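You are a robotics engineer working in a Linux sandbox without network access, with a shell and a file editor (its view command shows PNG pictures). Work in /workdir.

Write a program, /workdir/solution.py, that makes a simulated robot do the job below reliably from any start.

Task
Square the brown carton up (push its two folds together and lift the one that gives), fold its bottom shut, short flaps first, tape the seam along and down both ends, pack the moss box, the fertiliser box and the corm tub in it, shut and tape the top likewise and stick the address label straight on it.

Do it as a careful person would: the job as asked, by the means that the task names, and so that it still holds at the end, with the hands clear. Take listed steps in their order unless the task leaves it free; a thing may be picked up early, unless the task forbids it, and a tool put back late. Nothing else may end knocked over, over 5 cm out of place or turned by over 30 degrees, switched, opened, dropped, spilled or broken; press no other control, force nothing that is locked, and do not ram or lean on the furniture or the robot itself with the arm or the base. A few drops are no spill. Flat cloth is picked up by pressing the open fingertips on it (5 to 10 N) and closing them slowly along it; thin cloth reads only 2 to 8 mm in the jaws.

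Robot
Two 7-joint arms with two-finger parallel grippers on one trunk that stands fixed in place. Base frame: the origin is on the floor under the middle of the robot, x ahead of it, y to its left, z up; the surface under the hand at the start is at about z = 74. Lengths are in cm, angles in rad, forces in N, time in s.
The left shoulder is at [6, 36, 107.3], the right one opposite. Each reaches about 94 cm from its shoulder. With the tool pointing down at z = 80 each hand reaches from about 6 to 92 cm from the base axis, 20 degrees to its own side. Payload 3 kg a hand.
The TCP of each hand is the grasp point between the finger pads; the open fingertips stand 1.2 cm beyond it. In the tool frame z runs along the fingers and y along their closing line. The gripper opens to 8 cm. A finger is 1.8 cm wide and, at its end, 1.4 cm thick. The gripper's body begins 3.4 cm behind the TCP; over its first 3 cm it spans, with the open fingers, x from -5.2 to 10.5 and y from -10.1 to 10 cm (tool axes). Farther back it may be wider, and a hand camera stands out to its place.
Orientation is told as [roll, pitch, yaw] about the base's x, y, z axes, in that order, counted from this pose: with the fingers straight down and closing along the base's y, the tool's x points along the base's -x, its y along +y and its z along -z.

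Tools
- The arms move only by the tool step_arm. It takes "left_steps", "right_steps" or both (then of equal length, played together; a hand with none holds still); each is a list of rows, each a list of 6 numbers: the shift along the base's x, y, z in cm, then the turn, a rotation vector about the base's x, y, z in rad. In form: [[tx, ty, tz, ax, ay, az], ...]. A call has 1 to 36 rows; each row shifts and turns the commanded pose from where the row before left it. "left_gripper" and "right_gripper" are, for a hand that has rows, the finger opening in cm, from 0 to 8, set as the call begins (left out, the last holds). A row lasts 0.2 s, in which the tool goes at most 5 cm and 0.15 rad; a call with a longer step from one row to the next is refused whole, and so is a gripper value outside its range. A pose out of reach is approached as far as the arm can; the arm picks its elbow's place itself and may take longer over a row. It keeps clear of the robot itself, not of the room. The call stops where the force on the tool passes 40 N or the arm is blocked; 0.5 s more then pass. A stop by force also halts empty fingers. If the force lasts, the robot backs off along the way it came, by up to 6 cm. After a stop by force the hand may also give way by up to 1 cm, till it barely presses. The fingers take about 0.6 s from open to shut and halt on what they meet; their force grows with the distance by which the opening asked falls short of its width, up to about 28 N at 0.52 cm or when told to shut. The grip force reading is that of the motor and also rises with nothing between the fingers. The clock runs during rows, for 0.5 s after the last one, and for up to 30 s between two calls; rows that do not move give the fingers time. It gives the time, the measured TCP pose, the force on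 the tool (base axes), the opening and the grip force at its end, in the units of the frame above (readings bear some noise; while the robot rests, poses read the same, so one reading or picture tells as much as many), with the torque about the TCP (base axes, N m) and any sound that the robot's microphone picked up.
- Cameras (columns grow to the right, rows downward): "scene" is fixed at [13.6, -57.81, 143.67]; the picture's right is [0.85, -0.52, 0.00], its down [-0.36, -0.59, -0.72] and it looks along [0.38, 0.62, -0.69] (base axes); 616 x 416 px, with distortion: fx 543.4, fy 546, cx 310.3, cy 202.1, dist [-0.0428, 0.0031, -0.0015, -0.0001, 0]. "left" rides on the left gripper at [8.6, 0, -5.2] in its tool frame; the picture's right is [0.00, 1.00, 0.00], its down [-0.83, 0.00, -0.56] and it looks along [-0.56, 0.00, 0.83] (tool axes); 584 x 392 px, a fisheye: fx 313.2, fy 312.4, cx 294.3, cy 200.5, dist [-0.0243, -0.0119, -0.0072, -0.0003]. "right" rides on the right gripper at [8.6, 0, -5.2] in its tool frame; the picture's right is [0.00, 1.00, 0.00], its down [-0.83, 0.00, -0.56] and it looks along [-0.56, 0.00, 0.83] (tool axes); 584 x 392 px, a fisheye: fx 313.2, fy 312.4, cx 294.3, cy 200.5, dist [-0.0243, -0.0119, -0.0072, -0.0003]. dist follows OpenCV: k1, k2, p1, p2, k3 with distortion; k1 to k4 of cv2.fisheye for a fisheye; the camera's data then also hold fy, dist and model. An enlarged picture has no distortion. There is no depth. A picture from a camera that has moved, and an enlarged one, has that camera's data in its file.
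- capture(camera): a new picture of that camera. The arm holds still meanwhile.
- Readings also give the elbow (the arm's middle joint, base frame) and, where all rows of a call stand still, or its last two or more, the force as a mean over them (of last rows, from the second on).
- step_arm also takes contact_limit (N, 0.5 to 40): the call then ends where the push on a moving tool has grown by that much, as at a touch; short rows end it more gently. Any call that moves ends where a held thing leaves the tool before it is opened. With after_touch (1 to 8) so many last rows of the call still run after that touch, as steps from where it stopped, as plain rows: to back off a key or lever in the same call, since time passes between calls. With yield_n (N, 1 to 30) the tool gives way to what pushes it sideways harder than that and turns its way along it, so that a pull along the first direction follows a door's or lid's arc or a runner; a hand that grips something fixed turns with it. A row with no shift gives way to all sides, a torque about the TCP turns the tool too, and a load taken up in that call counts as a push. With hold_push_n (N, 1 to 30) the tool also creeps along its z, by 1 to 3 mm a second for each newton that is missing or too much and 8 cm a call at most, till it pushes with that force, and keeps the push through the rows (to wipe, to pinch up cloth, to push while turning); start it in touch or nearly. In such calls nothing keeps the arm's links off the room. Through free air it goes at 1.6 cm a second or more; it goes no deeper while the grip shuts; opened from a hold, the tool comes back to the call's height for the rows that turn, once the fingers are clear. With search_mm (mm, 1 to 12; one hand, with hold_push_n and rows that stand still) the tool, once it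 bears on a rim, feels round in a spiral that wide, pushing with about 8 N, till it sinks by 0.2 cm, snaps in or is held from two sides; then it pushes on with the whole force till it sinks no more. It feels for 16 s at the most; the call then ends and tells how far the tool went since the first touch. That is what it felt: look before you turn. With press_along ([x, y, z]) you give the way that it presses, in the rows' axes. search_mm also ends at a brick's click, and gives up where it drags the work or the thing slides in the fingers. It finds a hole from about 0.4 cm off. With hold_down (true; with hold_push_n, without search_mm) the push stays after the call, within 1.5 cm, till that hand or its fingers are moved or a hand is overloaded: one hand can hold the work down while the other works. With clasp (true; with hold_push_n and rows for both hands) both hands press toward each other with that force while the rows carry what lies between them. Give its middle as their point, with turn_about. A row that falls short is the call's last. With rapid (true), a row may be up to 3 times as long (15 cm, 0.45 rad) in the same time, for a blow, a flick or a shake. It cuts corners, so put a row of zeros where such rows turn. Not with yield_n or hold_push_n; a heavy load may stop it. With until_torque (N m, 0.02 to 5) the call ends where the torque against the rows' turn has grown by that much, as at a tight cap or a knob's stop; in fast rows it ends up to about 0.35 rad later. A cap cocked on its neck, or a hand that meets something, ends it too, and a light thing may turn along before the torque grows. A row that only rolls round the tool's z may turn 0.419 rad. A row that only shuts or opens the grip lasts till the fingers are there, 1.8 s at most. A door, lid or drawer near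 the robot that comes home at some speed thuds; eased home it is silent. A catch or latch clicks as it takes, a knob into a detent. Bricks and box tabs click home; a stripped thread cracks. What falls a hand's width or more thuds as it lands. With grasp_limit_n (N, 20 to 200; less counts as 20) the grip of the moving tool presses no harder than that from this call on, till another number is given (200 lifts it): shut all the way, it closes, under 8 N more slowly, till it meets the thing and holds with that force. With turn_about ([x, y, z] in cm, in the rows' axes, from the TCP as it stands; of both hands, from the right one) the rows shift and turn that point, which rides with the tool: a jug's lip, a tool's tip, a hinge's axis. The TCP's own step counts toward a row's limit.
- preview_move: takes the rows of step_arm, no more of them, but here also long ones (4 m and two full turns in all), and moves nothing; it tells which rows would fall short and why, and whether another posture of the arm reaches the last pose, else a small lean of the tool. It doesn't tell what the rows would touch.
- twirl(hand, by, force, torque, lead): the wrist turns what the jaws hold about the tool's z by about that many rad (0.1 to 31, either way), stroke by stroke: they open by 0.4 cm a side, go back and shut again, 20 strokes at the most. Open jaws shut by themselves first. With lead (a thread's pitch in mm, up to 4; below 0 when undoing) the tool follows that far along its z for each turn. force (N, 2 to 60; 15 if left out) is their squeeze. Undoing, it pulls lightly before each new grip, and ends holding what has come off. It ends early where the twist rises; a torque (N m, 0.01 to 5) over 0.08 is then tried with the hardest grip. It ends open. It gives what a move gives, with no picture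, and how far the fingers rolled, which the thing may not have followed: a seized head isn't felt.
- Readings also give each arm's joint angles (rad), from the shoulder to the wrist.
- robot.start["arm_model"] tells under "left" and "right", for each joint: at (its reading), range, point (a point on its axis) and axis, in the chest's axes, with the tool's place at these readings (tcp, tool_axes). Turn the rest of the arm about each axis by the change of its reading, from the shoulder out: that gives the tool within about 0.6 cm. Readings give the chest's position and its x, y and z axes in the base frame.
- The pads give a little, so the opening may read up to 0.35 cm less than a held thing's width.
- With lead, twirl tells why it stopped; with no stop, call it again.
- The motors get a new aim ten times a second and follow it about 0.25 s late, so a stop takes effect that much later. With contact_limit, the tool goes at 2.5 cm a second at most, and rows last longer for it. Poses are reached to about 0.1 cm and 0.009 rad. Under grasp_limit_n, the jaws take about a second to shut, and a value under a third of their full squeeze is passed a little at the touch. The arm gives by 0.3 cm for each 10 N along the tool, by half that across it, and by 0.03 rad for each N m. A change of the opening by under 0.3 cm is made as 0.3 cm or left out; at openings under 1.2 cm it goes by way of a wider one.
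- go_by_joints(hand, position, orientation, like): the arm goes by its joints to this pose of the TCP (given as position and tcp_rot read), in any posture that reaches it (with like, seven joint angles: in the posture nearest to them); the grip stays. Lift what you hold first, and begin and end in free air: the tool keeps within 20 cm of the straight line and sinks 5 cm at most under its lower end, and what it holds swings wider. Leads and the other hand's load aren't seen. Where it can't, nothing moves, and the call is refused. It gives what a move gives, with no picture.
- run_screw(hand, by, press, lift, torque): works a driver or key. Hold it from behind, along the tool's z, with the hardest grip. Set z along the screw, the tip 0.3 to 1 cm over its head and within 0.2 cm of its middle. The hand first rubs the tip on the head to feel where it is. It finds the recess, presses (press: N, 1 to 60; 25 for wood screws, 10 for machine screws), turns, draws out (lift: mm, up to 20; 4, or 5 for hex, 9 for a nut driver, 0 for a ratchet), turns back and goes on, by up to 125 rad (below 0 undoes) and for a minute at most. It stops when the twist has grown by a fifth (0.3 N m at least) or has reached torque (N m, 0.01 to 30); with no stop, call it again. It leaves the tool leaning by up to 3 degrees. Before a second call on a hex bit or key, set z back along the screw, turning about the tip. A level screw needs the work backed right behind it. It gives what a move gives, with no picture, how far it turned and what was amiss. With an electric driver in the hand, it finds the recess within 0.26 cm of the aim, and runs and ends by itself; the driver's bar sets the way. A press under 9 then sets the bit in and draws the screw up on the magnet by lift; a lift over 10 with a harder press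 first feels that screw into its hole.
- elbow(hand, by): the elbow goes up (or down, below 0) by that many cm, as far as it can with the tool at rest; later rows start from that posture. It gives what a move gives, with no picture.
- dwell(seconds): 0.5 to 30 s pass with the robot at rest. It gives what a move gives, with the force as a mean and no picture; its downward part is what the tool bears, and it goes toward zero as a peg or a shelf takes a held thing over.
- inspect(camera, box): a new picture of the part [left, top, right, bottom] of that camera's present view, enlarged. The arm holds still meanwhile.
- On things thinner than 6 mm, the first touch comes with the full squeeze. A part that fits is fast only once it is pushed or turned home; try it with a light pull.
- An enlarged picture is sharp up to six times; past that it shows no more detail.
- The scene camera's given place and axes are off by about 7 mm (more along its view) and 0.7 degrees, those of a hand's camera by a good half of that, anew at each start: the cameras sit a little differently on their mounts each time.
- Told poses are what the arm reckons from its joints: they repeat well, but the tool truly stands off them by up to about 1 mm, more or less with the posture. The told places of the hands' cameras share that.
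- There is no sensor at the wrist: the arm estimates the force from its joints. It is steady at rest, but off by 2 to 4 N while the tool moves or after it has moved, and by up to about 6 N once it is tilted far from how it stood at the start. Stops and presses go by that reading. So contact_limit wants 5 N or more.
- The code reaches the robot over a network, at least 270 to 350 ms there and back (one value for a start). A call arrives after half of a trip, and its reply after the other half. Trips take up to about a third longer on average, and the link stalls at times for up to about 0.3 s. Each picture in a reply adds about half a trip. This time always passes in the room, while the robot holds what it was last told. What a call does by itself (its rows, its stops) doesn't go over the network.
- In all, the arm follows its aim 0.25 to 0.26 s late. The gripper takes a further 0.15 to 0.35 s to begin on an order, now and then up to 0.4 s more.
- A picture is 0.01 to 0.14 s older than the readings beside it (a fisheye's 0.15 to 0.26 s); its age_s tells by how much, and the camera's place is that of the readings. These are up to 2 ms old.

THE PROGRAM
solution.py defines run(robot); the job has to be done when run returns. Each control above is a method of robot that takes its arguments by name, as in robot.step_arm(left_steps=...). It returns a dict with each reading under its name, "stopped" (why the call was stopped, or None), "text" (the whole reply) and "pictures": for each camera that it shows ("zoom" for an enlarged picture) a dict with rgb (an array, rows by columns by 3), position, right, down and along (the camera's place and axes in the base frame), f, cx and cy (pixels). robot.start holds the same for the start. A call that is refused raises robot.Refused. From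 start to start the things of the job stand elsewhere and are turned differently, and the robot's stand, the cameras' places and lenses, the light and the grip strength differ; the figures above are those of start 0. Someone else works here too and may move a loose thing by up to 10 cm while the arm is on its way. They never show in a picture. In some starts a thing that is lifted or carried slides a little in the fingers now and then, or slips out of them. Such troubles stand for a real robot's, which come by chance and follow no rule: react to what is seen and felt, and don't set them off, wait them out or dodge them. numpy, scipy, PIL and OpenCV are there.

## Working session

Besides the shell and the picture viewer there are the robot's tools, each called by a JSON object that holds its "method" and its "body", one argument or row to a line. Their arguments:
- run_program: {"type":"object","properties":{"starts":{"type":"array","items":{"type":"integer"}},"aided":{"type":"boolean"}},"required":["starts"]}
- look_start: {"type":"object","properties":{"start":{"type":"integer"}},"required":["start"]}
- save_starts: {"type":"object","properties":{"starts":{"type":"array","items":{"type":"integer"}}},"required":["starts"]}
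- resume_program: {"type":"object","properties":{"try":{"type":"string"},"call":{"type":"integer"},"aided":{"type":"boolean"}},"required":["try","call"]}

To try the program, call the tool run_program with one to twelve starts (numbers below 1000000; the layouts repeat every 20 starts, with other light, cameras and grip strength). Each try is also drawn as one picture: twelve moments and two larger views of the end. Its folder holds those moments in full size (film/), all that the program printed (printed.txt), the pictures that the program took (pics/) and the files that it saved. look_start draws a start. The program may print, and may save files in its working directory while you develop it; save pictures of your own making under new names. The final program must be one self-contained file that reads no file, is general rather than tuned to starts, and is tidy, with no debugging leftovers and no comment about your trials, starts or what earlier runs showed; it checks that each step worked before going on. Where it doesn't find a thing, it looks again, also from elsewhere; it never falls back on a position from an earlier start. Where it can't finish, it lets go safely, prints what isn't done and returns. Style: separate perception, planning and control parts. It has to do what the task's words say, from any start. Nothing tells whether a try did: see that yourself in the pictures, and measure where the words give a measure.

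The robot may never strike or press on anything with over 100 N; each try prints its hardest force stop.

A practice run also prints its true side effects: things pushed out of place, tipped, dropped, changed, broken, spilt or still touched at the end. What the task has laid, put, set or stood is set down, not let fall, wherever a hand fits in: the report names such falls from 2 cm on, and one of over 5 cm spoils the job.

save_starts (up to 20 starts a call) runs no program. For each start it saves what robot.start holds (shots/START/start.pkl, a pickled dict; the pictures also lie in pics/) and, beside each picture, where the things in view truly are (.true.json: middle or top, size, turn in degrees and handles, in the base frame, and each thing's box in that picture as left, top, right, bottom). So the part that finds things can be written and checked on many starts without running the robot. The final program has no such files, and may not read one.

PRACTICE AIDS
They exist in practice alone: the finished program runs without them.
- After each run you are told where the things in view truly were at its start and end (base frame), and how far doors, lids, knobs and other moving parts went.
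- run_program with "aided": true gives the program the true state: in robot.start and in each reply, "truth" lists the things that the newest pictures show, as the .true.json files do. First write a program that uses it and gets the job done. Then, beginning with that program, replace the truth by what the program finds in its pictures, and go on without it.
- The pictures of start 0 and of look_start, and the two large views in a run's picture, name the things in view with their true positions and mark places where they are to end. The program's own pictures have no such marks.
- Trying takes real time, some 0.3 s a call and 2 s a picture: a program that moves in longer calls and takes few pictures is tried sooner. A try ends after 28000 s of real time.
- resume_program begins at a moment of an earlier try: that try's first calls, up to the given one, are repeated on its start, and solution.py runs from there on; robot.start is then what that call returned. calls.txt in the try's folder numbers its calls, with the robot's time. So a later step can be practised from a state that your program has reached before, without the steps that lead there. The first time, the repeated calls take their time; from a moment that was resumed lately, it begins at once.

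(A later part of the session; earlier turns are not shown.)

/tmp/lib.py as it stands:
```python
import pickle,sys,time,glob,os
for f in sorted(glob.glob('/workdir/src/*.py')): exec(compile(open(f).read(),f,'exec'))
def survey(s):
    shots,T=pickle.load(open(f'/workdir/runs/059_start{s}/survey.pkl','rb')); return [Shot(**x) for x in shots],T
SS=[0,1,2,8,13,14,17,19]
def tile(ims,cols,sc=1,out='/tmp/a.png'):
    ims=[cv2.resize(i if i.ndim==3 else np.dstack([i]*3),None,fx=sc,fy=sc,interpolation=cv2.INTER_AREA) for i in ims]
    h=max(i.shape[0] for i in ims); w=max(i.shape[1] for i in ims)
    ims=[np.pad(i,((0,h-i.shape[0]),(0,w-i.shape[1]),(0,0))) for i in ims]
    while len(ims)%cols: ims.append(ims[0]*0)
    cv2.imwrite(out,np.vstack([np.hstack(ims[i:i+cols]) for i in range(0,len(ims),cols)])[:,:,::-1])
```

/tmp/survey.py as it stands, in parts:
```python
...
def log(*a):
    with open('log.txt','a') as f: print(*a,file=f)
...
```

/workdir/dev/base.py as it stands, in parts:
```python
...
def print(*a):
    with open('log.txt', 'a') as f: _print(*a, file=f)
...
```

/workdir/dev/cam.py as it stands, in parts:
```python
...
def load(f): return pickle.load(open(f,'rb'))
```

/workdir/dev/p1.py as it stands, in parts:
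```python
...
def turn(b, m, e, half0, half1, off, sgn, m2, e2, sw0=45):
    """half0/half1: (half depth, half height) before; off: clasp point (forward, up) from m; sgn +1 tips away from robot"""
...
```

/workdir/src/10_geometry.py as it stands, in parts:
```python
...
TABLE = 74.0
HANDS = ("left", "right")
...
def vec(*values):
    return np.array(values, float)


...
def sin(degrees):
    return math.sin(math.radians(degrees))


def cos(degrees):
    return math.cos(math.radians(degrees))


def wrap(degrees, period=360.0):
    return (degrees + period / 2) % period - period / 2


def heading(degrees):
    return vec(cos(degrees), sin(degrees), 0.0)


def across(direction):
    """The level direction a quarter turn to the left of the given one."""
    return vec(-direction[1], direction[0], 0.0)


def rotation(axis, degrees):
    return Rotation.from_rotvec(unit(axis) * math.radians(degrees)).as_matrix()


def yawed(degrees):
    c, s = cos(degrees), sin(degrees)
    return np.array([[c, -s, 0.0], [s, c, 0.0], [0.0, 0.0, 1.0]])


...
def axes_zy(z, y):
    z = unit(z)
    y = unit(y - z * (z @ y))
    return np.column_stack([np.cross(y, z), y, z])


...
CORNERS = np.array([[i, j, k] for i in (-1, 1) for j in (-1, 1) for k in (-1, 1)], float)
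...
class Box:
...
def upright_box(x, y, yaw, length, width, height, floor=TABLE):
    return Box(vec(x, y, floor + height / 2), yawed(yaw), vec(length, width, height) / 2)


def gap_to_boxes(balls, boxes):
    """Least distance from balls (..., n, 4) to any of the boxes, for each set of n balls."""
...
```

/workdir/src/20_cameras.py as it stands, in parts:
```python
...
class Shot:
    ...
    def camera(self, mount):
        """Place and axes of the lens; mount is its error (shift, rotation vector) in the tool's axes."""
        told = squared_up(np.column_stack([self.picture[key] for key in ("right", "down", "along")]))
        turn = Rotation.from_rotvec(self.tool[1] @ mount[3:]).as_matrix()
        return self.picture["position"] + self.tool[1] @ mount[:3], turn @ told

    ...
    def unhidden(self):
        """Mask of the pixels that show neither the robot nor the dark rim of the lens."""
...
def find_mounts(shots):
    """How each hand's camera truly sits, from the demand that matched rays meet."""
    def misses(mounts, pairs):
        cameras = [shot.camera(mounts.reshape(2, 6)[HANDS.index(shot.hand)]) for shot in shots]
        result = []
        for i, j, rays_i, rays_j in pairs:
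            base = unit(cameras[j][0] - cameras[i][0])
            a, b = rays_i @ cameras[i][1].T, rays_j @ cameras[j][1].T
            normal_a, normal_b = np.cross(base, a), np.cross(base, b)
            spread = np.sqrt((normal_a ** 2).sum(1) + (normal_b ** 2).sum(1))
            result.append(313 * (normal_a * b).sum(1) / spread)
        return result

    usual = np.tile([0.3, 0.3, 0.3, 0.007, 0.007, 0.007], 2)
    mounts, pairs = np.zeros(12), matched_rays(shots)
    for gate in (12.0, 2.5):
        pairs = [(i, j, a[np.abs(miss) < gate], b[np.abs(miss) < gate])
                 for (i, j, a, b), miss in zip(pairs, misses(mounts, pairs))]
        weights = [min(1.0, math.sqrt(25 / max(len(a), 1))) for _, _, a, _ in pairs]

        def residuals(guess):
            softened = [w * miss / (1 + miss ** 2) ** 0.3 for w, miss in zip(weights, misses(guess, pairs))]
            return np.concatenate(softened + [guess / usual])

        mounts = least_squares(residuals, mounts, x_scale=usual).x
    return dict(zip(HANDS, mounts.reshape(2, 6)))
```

```bash
cd /workdir; cat > /tmp/t.py <<'E'
exec(open('/tmp/lib.py').read())
ims=[];H=[]
for s in SS:
    shots,T=survey(s); m=find_mounts(shots); pickle.dump(m,open(f'/tmp/m{s}.pkl','wb'))
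    g=vec(*T['green tape gun']['centre'])
    print(s,np.round(g[:2]),T.get('carton leaflet',{}).get('centre'),[(k[:3],np.round(vec(*x['centre'])[:2]-g[:2]).tolist()) for k,x in T.items() if 'pot' in k or 'post' in k])
    for h in ('right',):
        px=np.vstack([cv2.GaussianBlur(sh.picture['rgb'].astype(np.float32),(0,0),1)[sh.unhidden()] for sh in shots if sh.hand==h]); L=np.log(px+6)
        hist=np.histogram2d(L[:,2]-L[:,1],L[:,0]-L[:,1],bins=(300,200),range=((-1.5,1.0),(-0.8,0.87)))[0]
        col=np.dstack([np.histogram2d(L[:,2]-L[:,1],L[:,0]-L[:,1],bins=(300,200),range=((-1.5,1.0),(-0.8,0.87)),weights=px[:,k])[0] for k in range(3)])/(hist[...,None]+1e-3)
        col=col/(col.max(2,keepdims=True)+1)*np.clip(np.log1p(hist)/7,0,1)[...,None]*255
        H.append(col.astype(np.uint8))
    ims.append(shots[9].picture['rgb'][::2,::2])
print({k:T[k] for k in ('green tape gun','moss box','fertiliser box','corm tub')}); print(survey(8)[1]['carton leaflet'])
tile([np.vstack([cv2.resize(a,(292,438)),b]) for a,b in zip(H,ims)],4)
E
python3 /tmp/t.py
```

```text
0 [ 55. -42.] [81.7, -11.4, 87.3] [('squ', [2.0, -17.0]), ('see', [-15.0, -17.0]), ('see', [-7.0, -17.0]), ('squ', [8.0, -17.0])]
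1 [ 60. -53.] [89.0, -24.8, 87.3] []
2 [ 45. -43.] [76.4, -2.9, 87.3] [('squ', [7.0, -17.0]), ('squ', [14.0, -17.0]), ('see', [-2.0, -17.0]), ('see', [-10.0, -17.0])]
8 [ 49. -38.] [80.3, -2.9, 87.3] [('squ', [8.0, -17.0]), ('see', [-9.0, -17.0]), ('see', [-1.0, -17.0]), ('squ', [14.0, -17.0]), ('pos', [11.0, -17.0])]
13 [ 58. -52.] None []
14 [ 44. -54.] [75.7, -26.9, 87.3] []
17 [ 51. -36.] [84.6, -2.0, 87.3] [('squ', [5.0, -18.0]), ('see', [-12.0, -18.0]), ('see', [-3.0, -18.0]), ('squ', [12.0, -18.0]), ('pos', [9.0, -18.0])]
19 [ 54. -43.] [87.9, -23.3, 87.3] []
{'green tape gun': {'name': 'green tape gun', 'centre': [53.9, -43.3, 76.9], 'size': [30.7, 12.5, 5.8], 'yaw': 17.0, 'tilt': 0, 'foot_top_z': [74.0, 79.8], 'handles': [[45.5, -47.6, 76.9]]}, 'moss box': {'name': 'moss box', 'centre': [44.6, 6.3, 76.0], 'size': [4.5, 9.5, 4.0], 'yaw': -68.0, 'tilt': 0, 'foot_top_z': [74.0, 78.0]}, 'fertiliser box': {'name': 'fertiliser box', 'centre': [55.1, 5.7, 75.5], 'size': [7.0, 4.0, 3.0], 'yaw': -96.0, 'tilt': 0, 'foot_top_z': [74.0, 77.0]}, 'corm tub': {'name': 'corm tub', 'centre': [37.6, -10.2, 76.6], 'size': [5.1, 5.1, 5.2], 'yaw': -108.0, 'tilt': 0, 'foot_top_z': [74.0, 79.1]}}
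{'name': 'carton leaflet', 'centre': [80.3, -2.9, 87.3], 'size': [42.0, 19.3, 26.5], 'yaw': -93.0, 'tilt': 0, 'foot_top_z': [74.0, 100.5]}
```

View /tmp/a.png

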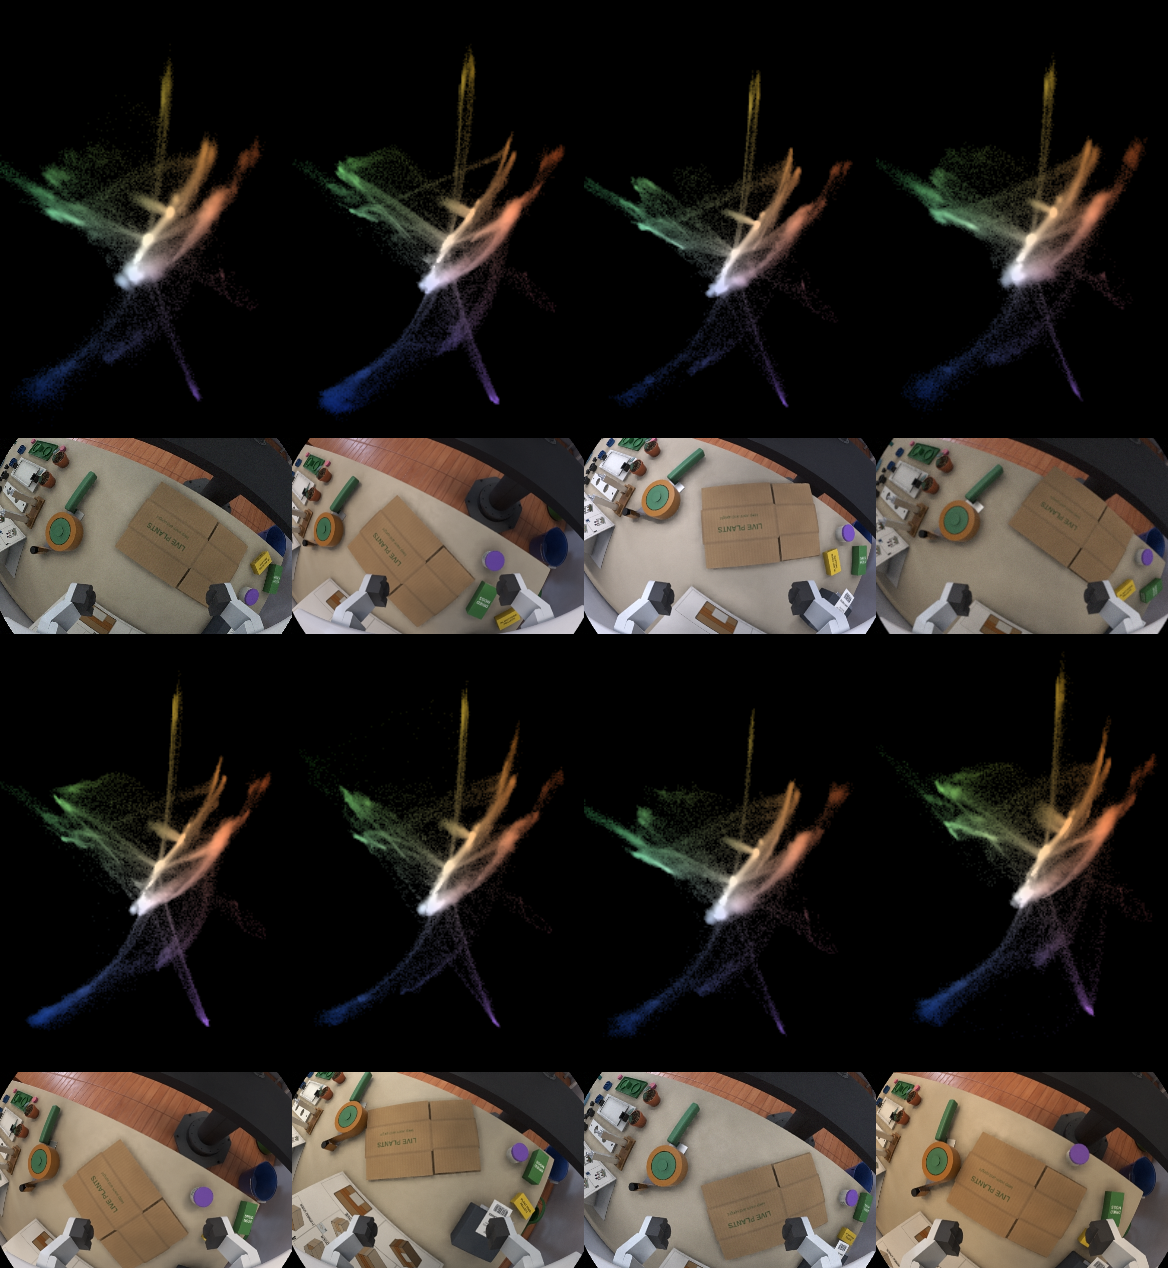

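```bash
cd /workdir; python3 - <<'E'
s=open('src/20_cameras.py').read()
s=s.replace("math.sqrt(25 / max(len(a), 1))","math.sqrt(6 / max(len(a), 1))")
s+='''def tints(rgb):
    """Warmth (grey to orange), redness (green to pink) and log brightness of each pixel."""
    r, g, b = np.moveaxis(np.log(cv2.GaussianBlur(rgb.astype(np.float32), (0, 0), 0.7) + 6), -1, 0)
    return np.dstack([0.55 * (r - g) - 0.835 * (b - g), 0.835 * (r - g) + 0.55 * (b - g), (r + g + b) / 3])


def between(value, low, high, soft):
    return np.minimum(value - low, high - value) / soft


# How surely a pixel shows each material (1 yes, -1 no), from its tints relative to the table's.
COLOURS = {
    "table": lambda w, r, light: [between(w, -0.075, 0.125, 0.03), between(r, -0.07, 0.06, 0.03), (light + 1) / 0.1],
    "card": lambda w, r, light: [(w - 0.14) / 0.08, between(r, -0.22, 0.1, 0.05)],
    "tape": lambda w, r, light: [(w - 0.42) / 0.08, between(r, -0.22, 0.1, 0.05)],
    "paper": lambda w, r, light: [(-0.075 - w) / 0.03, between(r, -0.12, 0.12, 0.03), (light + 0.4) / 0.1],
    "bright": lambda w, r, light: [(0.1 - w) / 0.05, between(r, -0.12, 0.12, 0.03), (light + 0.25) / 0.3],
    "dark": lambda w, r, light: [(-0.1 - w) / 0.06, between(r, -0.2, 0.12, 0.05), (-0.45 - light) / 0.2],
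    "green": lambda w, r, light: [(-0.24 - r) / 0.2, between(w, -0.45, 0.33, 0.1)],
    "yellow": lambda w, r, light: [(w - 0.38) / 0.3, (-0.17 - r) / 0.12, (w + 0.8 * r - 0.1) / 0.1],
    "purple": lambda w, r, light: [(-0.25 - w) / 0.2, (r - 0.3) / 0.25],
}


def table_tints(shots):
    """The commonest tint in the middle of the bench, as this camera shows it."""
    samples = []
    for shot in shots:
        place, axes = shot.camera(np.zeros(6))
        bench = np.stack(np.meshgrid(np.arange(35.0, 75), np.arange(-60.0, 25), TABLE), -1).reshape(-1, 3)
        u, v = shot.pixels((bench - place) @ axes).round().astype(int).T
        free = shot.unhidden()
        inside = (u >= 0) & (u < free.shape[1]) & (v >= 0) & (v < free.shape[0])
        u, v = u[inside], v[inside]
        samples.append(tints(shot.picture["rgb"])[v, u][free[v, u]])
    samples = np.vstack(samples)
    counts, edges = np.histogram(samples[:, 0], bins=150, range=(-0.5, 1.0))
    peak = edges[np.convolve(counts, np.ones(17), "same").argmax()]
    return np.median(samples[np.abs(samples[:, 0] - peak) < 0.09], axis=0)


class View:
    """A shot with its camera truly placed and its colours taken relative to the table."""

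    def __init__(self, shot, mount, table):
        self.shot = shot
        self.place, self.axes = shot.camera(mount)
        self.tints = tints(shot.picture["rgb"]) - table.astype(np.float32)
        self.free = shot.unhidden().astype(np.float32)
        plain = (np.abs(self.tints[..., :2] - [0.02, 0]) < [0.08, 0.05]).all(axis=2) & (self.free > 0)
        if plain.mean() > 0.03:
            self.tints[..., 2] -= np.median(self.tints[..., 2][plain])

    def sample(self, image, points):
        """The image's values where a grid of points appears; 0 outside the picture."""
        pixels = self.shot.pixels((points - self.place) @ self.axes).astype(np.float32)
        return cv2.remap(image, pixels[..., 0], pixels[..., 1], cv2.INTER_LINEAR)

    def evidence(self, colour):
        tests = COLOURS[colour](*np.moveaxis(self.tints, -1, 0))
        return np.clip(np.minimum.reduce(tests), -1, 1).astype(np.float32) * self.free

    def hide(self, boxes):
        """Leaves out the pixels in which these boxes are seen."""
        for box in boxes:
            corners = box.corners()
            rays = (np.vstack([corners, *[(corners + corner) / 2 for corner in corners]]) - self.place) @ self.axes
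            if rays[:, 2].min() > 0:
                cv2.fillConvexPoly(self.free, cv2.convexHull(self.shot.pixels(rays).astype(np.int32)), 0)


def colour_map(views, colour, points):
    """Mean evidence for a colour at a grid of points, over the views that show them."""
    total = sum(view.sample(view.evidence(colour), points) for view in views)
    return total / (sum(view.sample(view.free, points) for view in views) + 0.2)


def level_grid(xs, ys, z):
    return np.stack(np.broadcast_arrays(xs[:, None], ys[None, :], z), -1)


'''
open('src/20_cameras.py','w').write(s)
E
cat > src/22_things.py <<'E'
# ======================================================================================
# Perception: the things
# ======================================================================================

class Window:
    """An undistorted close-up of one view round a point, in which outlines are tried against a colour."""

    def __init__(self, view, colour, centre, reach, cell):
        self.place, self.cell = view.place, cell
        self.axes = axes_zy(centre - view.place, view.axes[:, 1])
        self.focal = np.linalg.norm(centre - view.place) / cell
        self.half = int(reach / cell)
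        offsets = np.arange(-self.half, self.half + 1) / self.focal
        points = self.place + level_grid(offsets, offsets, 1.0).transpose(1, 0, 2) @ self.axes.T
        self.evidence = view.sample(view.evidence(colour), points)
        self.free = view.sample(view.free, points)

    def draw(self, solids):
        mask = np.zeros(self.evidence.shape, np.uint8)
        for corners in solids:
            rays = (corners - self.place) @ self.axes
            pixels = rays[:, :2] / np.maximum(rays[:, 2:], 1.0) * self.focal + self.half
            cv2.fillConvexPoly(mask, cv2.convexHull((pixels * 16).astype(np.int32)), 1, shift=4)
        return mask

    def score(self, solids):
        mask = self.draw(solids)
        return cv2.mean(self.evidence, mask)[0] * cv2.countNonZero(mask) * self.cell ** 2

    def tally(self, solids):
        """Seen and rightly coloured area inside the outline, and the same for a band round it."""
        mask = self.draw(solids)
        band = cv2.dilate(mask, np.ones((3, 3), np.uint8), iterations=int(1.0 / self.cell)) > mask
        return vec(*[(layer * region).sum() for region in (mask, band) for layer in (self.free, self.evidence > 0)],
                   mask.sum())


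def climb(score, start, steps, rounds):
    """Pattern search for the highest score; the steps are halved so many times."""
    def explore(point, value, size):
        for change in np.diag(size)[size > 0]:
            for trial in (point + change, point - change):
                result = score(trial)
                if result > value:
                    point, value = trial, result
                    break
        return point, value

    best, top = np.array(start, float), score(np.array(start, float))
    for size in [np.array(steps, float) / 2 ** k for k in range(rounds)]:
        point, value = explore(best, top, size)
        while value > top + 1e-3:
            best, top, leap = point, value, 2 * point - best
            point, value = explore(leap, score(leap), size)
            if value <= top + 1e-3:
                point, value = explore(best, top, size)
    return best, top


def fit_outline(views, colour, guesses, reach, cover=0.7):
    """The thing, adjusted from the best guess so that its outline matches the colour; None if none does."""
    def windows(thing, cell):
        centre = np.vstack(thing.solids()).mean(axis=0)
        return [Window(view, colour, centre, reach, cell) for view in views]

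    def refine(thing, frames, scale, rounds):
        def score(values):
            solids = thing.moved(values).solids()
            return sum(frame.score(solids) for frame in frames)
        values, top = climb(score, thing.values(), scale * thing.steps(), rounds)
        return top, thing.moved(values)

    rough = [refine(guess, windows(guess, reach / 60), 1.0, 2) for guess in guesses]
    thing = max(rough, key=lambda result: result[0])[1]
    frames = windows(thing, reach / 220)
    thing = refine(thing, frames, 0.5, 5)[1]
    seen, right, band, spilt, whole = sum(frame.tally(thing.solids()) for frame in frames)
    return thing if seen > 0.4 * whole and right > cover * seen and spilt < 0.3 * band else None


def colour_spots(views, colour, z, size, near=None, within=40.0, count=2):
    """Middles (x, y) of the strongest patches of a colour at that height."""
    near = vec(55.0, -10.0) if near is None else near[:2]
    offsets = np.arange(-within - size, within + size, 0.5)
    xs, ys = near[0] + offsets, near[1] + offsets
    strength = cv2.GaussianBlur(colour_map(views, colour, level_grid(xs, ys, z)), (0, 0), size / 1.5)
    strength[np.maximum.outer(np.abs(offsets), np.abs(offsets)) > within] = -9
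    spots = []
    for _ in range(count):
        i, j = np.unravel_index(strength.argmax(), strength.shape)
        if strength[i, j] > -0.5:
            spots.append((xs[i], ys[j]))
        strength[np.hypot.outer(xs - xs[i], ys - ys[j]) < 1.5 * size] = -9
    return spots


def disc(centre, radius, axes=np.eye(3)):
    angles = np.arange(24) * math.pi / 12
    return centre + radius * np.c_[np.cos(angles), np.sin(angles)] @ axes[:, :2].T


@dataclass
class Thing:
    """Something that rests on the table at (x, y) with its first axis heading along yaw."""
    x: float
    y: float
    yaw: float

    @property
    def along(self):
        return heading(self.yaw)

    @property
    def side(self):
        return heading(self.yaw + 90)

    def at(self, along, side, z):
        return vec(self.x, self.y, z) + along * self.along + side * self.side

    def values(self):
        return vec(self.x, self.y, self.yaw)

    def steps(self):
        return vec(1.0, 1.0, 6.0)

    def moved(self, values):
        return replace(self, x=values[0], y=values[1], yaw=values[2])

    def solids(self):
        """Convex sets of points whose outline has the thing's colour."""
        return [box.corners() for box in self.boxes()]

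    def boxes(self):
        raise NotImplementedError


class FlatCarton(Thing):
    """The collapsed carton; its first axis runs from the left fold to the right one."""
    LENGTH, WIDTH = 33.2, 22.1

    def boxes(self):
        return [upright_box(self.x, self.y, self.yaw, self.LENGTH, self.WIDTH, 0.9)]


@dataclass
class Carton(Thing):
    """The opened carton, its first axis along the long walls.

    It lies on a long wall, stands on its flaps or stands on its shut end. For each end (the upper
    or near one first) it has the angles of the left, right, near and far flap: 0 is open, 90 shut.
    """
    stance: str = "lying"
    flaps: tuple = ((0, 0, 0, 0), (0, 0, 0, 0))
    skew: float = 0.0
    LONG, SHORT, HIGH, FLAP = 10.35, 6.85, 4.55, 6.5
    MIDDLE = {"lying": 80.85, "on flaps": 85.1, "upright": 78.7}

    @property
    def middle(self):
        return self.at(0, 0, self.MIDDLE[self.stance])

    def values(self):
        return vec(self.x, self.y, self.yaw, self.skew, *self.flaps[0])

    def steps(self):
        return vec(1.0, 1.0, 5.0, 4.0 * (self.stance != "upright"), *[12.0 * (a < 85) for a in self.flaps[0]])

    def moved(self, values):
        return replace(super().moved(values), skew=values[3], flaps=(tuple(values[4:]), self.flaps[1]))

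    def _panels(self):
        """The body's corners, then each open flap's, as (along, across, towards the first end)."""
        panels = [CORNERS * [self.LONG, self.SHORT, self.HIGH]]
        for end, angles in zip((1, -1), self.flaps):
            for (axis, sign), angle in zip(((0, -1), (0, 1), (1, -1), (1, 1)), angles):
                if angle < 85:
                    out, width = (self.LONG, self.SHORT - 0.5) if axis == 0 else (self.SHORT, self.LONG - 0.3)
                    hinge = self.HIGH - 0.35 * (axis == 0)
                    panel = np.array([[sign * (out - r * sin(angle)), w, end * (hinge + r * cos(angle))]
                                      for r in (0, self.FLAP) for w in (-width, width)])
                    panels.append(panel[:, [axis, 1 - axis, 2]])
        return panels

    def solids(self):
        second, third = (Z, -self.side) if self.stance == "lying" else (self.side, Z)
        axes = np.array([self.along, cos(self.skew) * second + sin(self.skew) * self.along, third])
        return [self.middle + panel @ axes for panel in self._panels()]

    def boxes(self):
        frame, boxes = yawed(self.yaw), []
        for corners in self.solids():
            local = corners @ frame
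            low, high = local.min(axis=0), local.max(axis=0)
            boxes.append(Box(frame @ (low + high) / 2, frame, (high - low) / 2))
        return boxes


class Gun(Thing):
    """The tape gun lying on its side, its first axis from the handle to the nose."""

    def solids(self):
        handle = upright_box(*self.at(-9.25, -1.75, 0)[:2], self.yaw, 12.2, 2.1, 2.9, floor=75.45)
        return [handle.corners(), disc(self.at(3.2, 0.75, 79.4), 3.75)]

    def boxes(self):
        parts = [(-9.2, -1.8, 12.4, 2.4, 4.7), (3.2, 0.75, 11.0, 7.0, 5.8), (3.2, 0.75, 7.0, 11.0, 5.8),
                 (3.2, 0.75, 9.2, 9.2, 5.8), (11.0, -4.0, 9.0, 4.6, 5.6)]
        return [upright_box(*self.at(u, v, 0)[:2], self.yaw, *size) for u, v, *size in parts]


class Feeder(Thing):
    """The label feeder, its first axis from the peel bar to the back."""

    def boxes(self):
        return [upright_box(self.x, self.y, self.yaw, 11.8, 12.0, 7.5)]


@dataclass
class Label(Thing):
    """The flat label, its first axis along its length."""
    z: float = 81.5
    LENGTH, WIDTH = 8.6, 5.6

    def boxes(self):
        return [upright_box(self.x, self.y, self.yaw, self.LENGTH, self.WIDTH, 0.0, floor=self.z)]


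@dataclass
class Article(Thing):
    """One of the goods; size is its length, width and height as it rests on the given floor."""
    name: str = ""
    size: tuple = ()
    floor: float = TABLE

    @property
    def top(self):
        return self.floor + self.size[2]

    @property
    def round(self):
        return self.name == "corm tub" and self.size[2] > self.size[0]

    def steps(self):
        return vec(0.6, 0.6, 0.0 if self.round else 10.0)

    def boxes(self):
        return [upright_box(self.x, self.y, self.yaw, *self.size, floor=self.floor)]

    def solids(self):
        if self.name != "corm tub":
            return super().solids()
        if self.round:
            return [np.vstack([disc(self.at(0, 0, self.top - d), 2.55) for d in (0, 1.1)])]
        axes = np.column_stack([self.side, Z])
        return [np.vstack([disc(self.at(2.6 - d, 0, self.floor + 2.55), 2.55, axes) for d in (0, 1.1)])]


# Colour and the ways of resting (the usual one first) of the goods, in the order of packing.
GOODS = {
    "moss box": ("green", [(9.5, 4.5, 4.0), (9.5, 4.0, 4.5), (4.5, 4.0, 9.5)]),
    "fertiliser box": ("yellow", [(7.0, 4.0, 3.0), (7.0, 3.0, 4.0), (4.0, 3.0, 7.0)]),
    "corm tub": ("purple", [(5.1, 5.1, 5.15), (5.15, 5.1, 5.1)]),
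}


def best_views(views, point, count=3):
    """The views that show the point most centrally and from nearest by."""
    def badness(view):
        ray = (point - view.place) @ view.axes
        around = point + 4 * level_grid(vec(-1, 0, 1), vec(-1, 0, 1), 0.0)
        return np.linalg.norm(ray) ** 2 / max(ray[2], 1.0) + 60 * (1 - view.sample(view.free, around).mean())
    return sorted(views, key=badness)[:count]


def find_thing(views, colour, z, size, guesses_at, reach, cover=0.7, **where):
    """Tries the guesses at each patch of the colour in turn."""
    for x, y in colour_spots(views, colour, z, size, **where):
        found = fit_outline(best_views(views, vec(x, y, z)), colour, guesses_at(x, y), reach, cover)
        if found:
            return found
    return None


def find_flat_carton(views):
    flat = find_thing(views, "card", TABLE + 0.7, 16, lambda x, y: [
        FlatCarton(x, y, yaw) for yaw in range(-150, 0, 45)], 28, within=25.0)
    return flat and replace(flat, yaw=wrap(flat.yaw + 80, 180) - 80)


def find_gun(views, near=None):
    """The roll with its green hub marks the gun; the handle then gives its heading."""
    where = dict(near=vec(58, -45), within=25.0) if near is None else dict(near=near.at(3.2, 0.75, 0), within=16.0)
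    for x, y in colour_spots(views, "green", 79.4, 6, count=4, **where):
        if colour_map(views, "tape", disc(vec(x, y, 79.2), 4.7)[None]).mean() > 0:
            guesses = [Gun(*Gun(x, y, yaw).at(-3.2, -0.75, 0)[:2], yaw) for yaw in range(-180, 180, 15)]
            found = fit_outline(best_views(views, vec(x - 5, y, 78)), "green", guesses, 20)
            if found:
                return replace(found, yaw=wrap(found.yaw))
    return None


def find_feeder(views):
    feeder = find_thing(views, "dark", TABLE + 5, 10, lambda x, y: [Feeder(x, y, yaw) for yaw in (-15, 15)], 14,
                        cover=0.55, near=vec(65, 12), within=20.0, count=3)
    return feeder and replace(feeder, yaw=wrap(feeder.yaw, 90))


def find_article(views, name, floor=TABLE, any_way=False, **where):
    colour, sizes = GOODS[name]

    def guesses(x, y):
        ways = [Article(x, y, 0.0, name, size, floor) for size in (sizes if any_way else sizes[:1])]
        return [replace(way, yaw=yaw) for way in ways
                for yaw in ([0] if way.round else range(0, 360 if name == "corm tub" else 180, 45))]
    return find_thing(views, colour, floor + sizes[0][2] - 0.7, 4, guesses, 9, count=4, **where)


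@dataclass
class Bench:
    """The table's outline and what stands round the work place."""
    outline: np.ndarray
    surroundings: list

    def inside(self, points):
        """How far points (..., 2 or 3) lie within the table's edge."""
        edges = np.roll(self.outline, -1, axis=0) - self.outline
        inward = np.c_[-edges[:, 1], edges[:, 0]] / np.linalg.norm(edges, axis=1)[:, None]
        return (points[..., :2] @ inward.T - (self.outline * inward).sum(axis=1)).min(axis=-1)


def find_bench(views, gun, feeder):
    """Maps the bare table, the foot of the leaflet behind the work place and the things right of the gun."""
    xs, ys = np.arange(15.0, 100, 0.5), np.arange(-85.0, 50, 0.5)
    grid = level_grid(xs, ys, TABLE)
    votes = sum((view.sample(view.evidence("table"), grid) > 0).astype(int) for view in views)
    bare = (votes >= 2) | (colour_map(views, "table", grid) > -0.2) & (votes > 0)
    bare = cv2.morphologyEx(bare.astype(np.uint8), cv2.MORPH_OPEN, np.ones((5, 5), np.uint8))
    _, labels, stats, _ = cv2.connectedComponentsWithStats(bare)
    large = np.flatnonzero(stats[1:, cv2.CC_STAT_AREA] > 0.05 * stats[1:, cv2.CC_STAT_AREA].max()) + 1
    outline = cv2.convexHull(grid[np.isin(labels, large)][:, :2].astype(np.float32))[:, 0].astype(float)

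    paper = cv2.blur(colour_map(views, "paper", grid), (3, 3)) > 0
    paper[xs < gun.x + 8] = False
    columns = np.flatnonzero((ys > gun.y + 15) & (ys < feeder.y - 12) & paper.any(axis=0))
    if len(columns) < 20:
        return None
    foot_x, foot_y = xs[paper[:, columns].argmax(axis=0)] - 0.5, ys[columns]
    foot = max((Thing(x, foot_y.mean(), yaw) for yaw in np.arange(-20.0, 21) for x in np.unique(foot_x)),
               key=lambda line: (np.abs((np.c_[foot_x - line.x, foot_y - line.y] @ line.along[:2])) < 0.7).sum())
    lean = yawed(foot.yaw) @ rotation(Y, 36)
    leaflet = Box(foot.at(0, 0, TABLE) + lean @ vec(15, 0, 16.5), lean, vec(15, 90, 16.5))

    offset = grid - gun.at(0, 0, TABLE)
    ahead, right = offset @ foot.along, -offset @ foot.side
    taken = (bare == 0) & (ahead > -12) & (ahead < 12) & (right > 9)
    taken &= (Bench(outline, []).inside(grid) > 2) & (gap_to_boxes(np.dstack([grid, 2 + 0 * ahead])[..., None, :], gun.boxes()) > 0)
    edge = np.sort(right[taken])[8] if taken.sum() > 8 else 14.0
    beyond = gun.at(0, 0, 0) - (edge + 30) * foot.side
    return Bench(outline, [leaflet, upright_box(*beyond[:2], foot.yaw, 120, 60, 19)])


E
cat >> /tmp/lib.py <<'E'
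def sviews(s):
    shots,T=survey(s)
    if not os.path.exists(f'/tmp/mm{s}.pkl'): pickle.dump(find_mounts(shots),open(f'/tmp/mm{s}.pkl','wb'))
    m=pickle.load(open(f'/tmp/mm{s}.pkl','rb')); tt={h:table_tints([x for x in shots if x.hand==h]) for h in HANDS}
    return [View(x,m[x.hand],tt[x.hand]) for x in shots],T
def err(th,c,yaw,per=180):
    if th is None: return '      NONE      '
    d=vec(th.x,th.y,0)-c; e=heading(yaw); return '%5.2f %5.2f %4.1f'%(d@e,d@across(e),wrap(th.yaw-yaw,per))
E
cat > /tmp/t.py <<'E'
exec(open('/tmp/lib.py').read())
ims=[]; W={}
for s in SS:
    V,T=sviews(s); t0=time.time(); g=lambda n:vec(*T[n]['centre']); y=lambda n:T[n]['yaw']
    flat=find_flat_carton(V); gun=find_gun(V); fd=find_feeder(V); A=[find_article(V,n,near=vec(45,10),within=25.) for n in GOODS]
    print('%2d'%s,'|'.join([err(flat,g('brown carton')+6.5*heading(y('brown carton')),y('brown carton')),err(gun,g('green tape gun'),y('green tape gun')),err(fd,g('label feeder'),y('label feeder')+90)]+[err(a,g(n),y(n),90) for a,n in zip(A,GOODS)]),round(time.time()-t0,1))
    xs, ys = np.arange(15.0, 100, 0.25), np.arange(-85.0, 50, 0.25); G=level_grid(xs,ys,TABLE)
    im=(sum(v.sample(v.shot.picture['rgb']*v.free[...,None],G) for v in V)/(sum(v.sample(v.free,G) for v in V)[...,None]+.01)).astype(np.uint8)
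    px=lambda P:np.c_[(P[:,1]+85)*4,(P[:,0]-15)*4].astype(np.int32)
    if gun and fd:
        B=find_bench(V,gun,fd); cv2.polylines(im,[px(B.outline)],True,(255,0,0))
        c=B.surroundings[0].corners(); cv2.polylines(im,[px(c[[0,2]])],True,(0,0,255)); print('    foot',np.round(c[[0,2]].mean(0)),T.get('carton leaflet',{}).get('centre'))
        for b in [B.surroundings[1]]+[b for t in [flat,gun,fd]+A if t for b in t.boxes()]: cv2.polylines(im,[cv2.convexHull(px(b.corners()))],True,(0,255,255))
        W[s]=dict(flat=flat,gun=gun,feeder=fd,goods=A,bench=B)
    ims.append(im[::-1,::-1])
tile(ims,3); pickle.dump(W,open('/tmp/W.pkl','wb'))
E
python3 /tmp/t.py
```

```text
 0  0.04  0.08  0.1| 0.51  0.18  0.0| 1.00  0.13 -0.2| 0.09 -0.15  0.0|-0.04  0.16 -0.2|-0.08 -0.15 21.0 1.0
    foot [ 72. -12.  74.] [81.7, -11.4, 87.3]
 1 -0.17  0.10 -0.6| 0.58  0.20 -0.4| 1.06  0.14  0.5| 0.13  0.12 -0.1|-0.15  0.07 -0.2| 0.16 -0.08 18.0 0.9
    foot [ 80. -21.  74.] [89.0, -24.8, 87.3]
 2  0.01 -0.15 -0.1| 0.64  0.07  0.8|-0.18 -0.08 -0.5|-0.10  0.13 -0.9| 0.17  0.12 -0.4| 0.28  0.13 23.0 0.9
    foot [ 66. -12.  74.] [76.4, -2.9, 87.3]
 8 -0.04 -0.24 -0.5| 0.55  0.08  0.5| 0.04  0.21 -0.9| 0.10  0.17 -0.4| 0.16 -0.09  0.0|-0.14 -0.22 24.0 0.8
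    foot [71. -6. 74.] [80.3, -2.9, 87.3]
13 -0.05  0.09 -0.8| 0.55 -0.03  1.0| 1.05  0.17  1.3|-0.08  0.11  0.4|-0.06 -0.05 -0.4| 0.04 -0.16 19.0 0.8
    foot [ 83. -20.  74.] None
14  0.43 -0.19  0.2| 0.36  0.05  1.0| 0.65  0.12  0.8| 0.03 -0.18  0.4|-0.05  0.18  0.2| 0.05 -0.20 -32.0 0.8
    foot [ 66. -26.  74.] [75.7, -26.9, 87.3]
17  0.23 -0.02  0.2| 0.67  0.32  0.6| 0.20  0.16 -0.4|-0.06  0.06  0.2| 0.05 -0.18  0.5| 0.01 -0.17 -12.0 0.8
    foot [76. -7. 74.] [84.6, -2.0, 87.3]
19 -0.00  0.20 -0.2| 0.64  0.13  0.1| 1.02  0.15 -0.2| 0.08  0.14 -0.1|-0.07  0.17 -0.2|-0.06  0.07 18.0 0.9
    foot [ 80. -16.  74.] [87.9, -23.3, 87.3]
```

View /tmp/a.png

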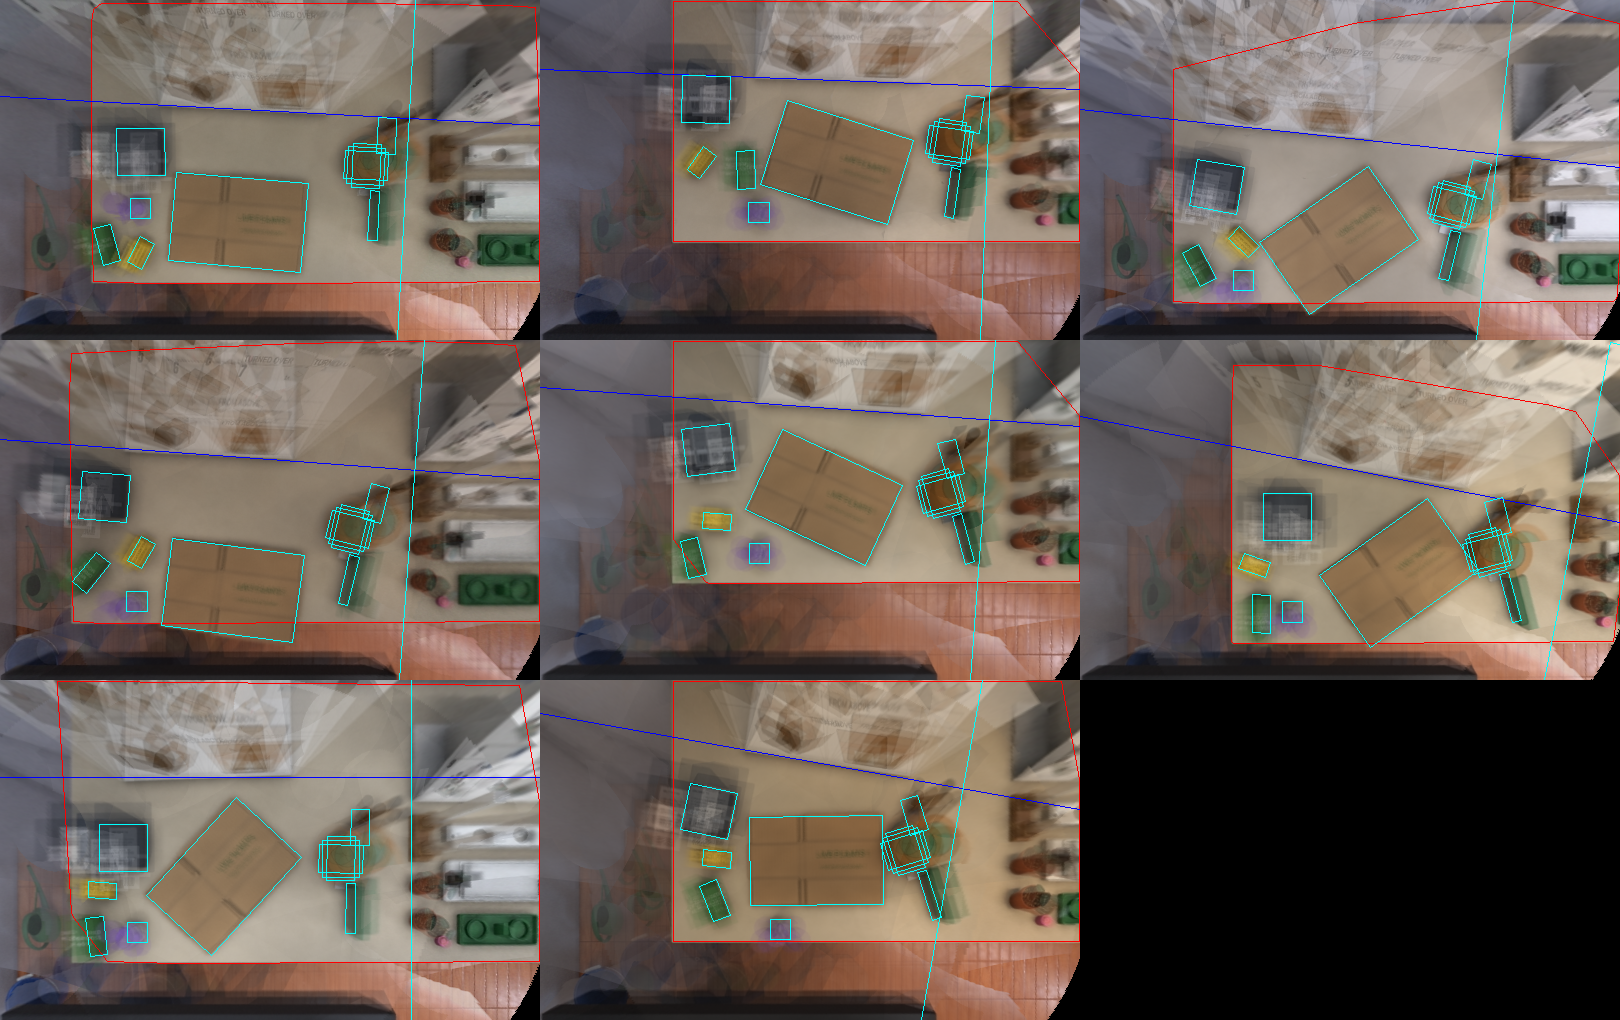

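```bash
cd /workdir; cat > /tmp/t.py <<'E'
exec(open('/tmp/lib.py').read())
W=pickle.load(open('/tmp/W.pkl','rb'))
for s in SS:
    V,T=sviews(s); g=lambda n:vec(*T[n]['centre'])
    print(s,[np.round(vec(a.x,a.y)-g(a.name)[:2],2).tolist() for a in W[s]['goods']])
ims=[]
for s,k in ((0,5),(2,5),(17,5)):
    V,T=sviews(s); G=Gun(*T['green tape gun']['centre'][:2],T['green tape gun']['yaw'])
    for k,z in ((5,79.4),(5,78.2)):
        P=G.at(0,0,z)+level_grid(np.arange(8,-8,-.04),np.arange(-17,17,.04),0.)[...,[1,0,2]]@yawed(G.yaw).T
        im=V[k].sample(V[k].shot.picture['rgb'],P)
        for u in range(-16,17):
            for v in range(-7,8): cv2.circle(im,(int((u+17)*25),int((8-v)*25)),2 if u%5==0 and v%5==0 else 1,(255,255,0),-1)
        ims.append(im)
tile(ims,2)
E
python3 /tmp/t.py
```

```text
0 [[0.12, 0.12], [0.04, 0.16], [0.13, 0.11]]
1 [[0.12, -0.12], [0.08, -0.14], [0.13, -0.12]]
2 [[-0.06, -0.15], [-0.04, -0.21], [0.01, -0.31]]
8 [[-0.07, 0.19], [-0.1, 0.16], [-0.14, 0.22]]
13 [[-0.09, -0.1], [0.05, -0.06], [-0.01, -0.17]]
14 [[-0.18, -0.03], [-0.19, 0.01], [-0.14, -0.15]]
17 [[0.05, 0.06], [0.19, 0.04], [0.17, 0.04]]
19 [[0.16, -0.03], [0.18, 0.05], [0.09, 0.03]]
```

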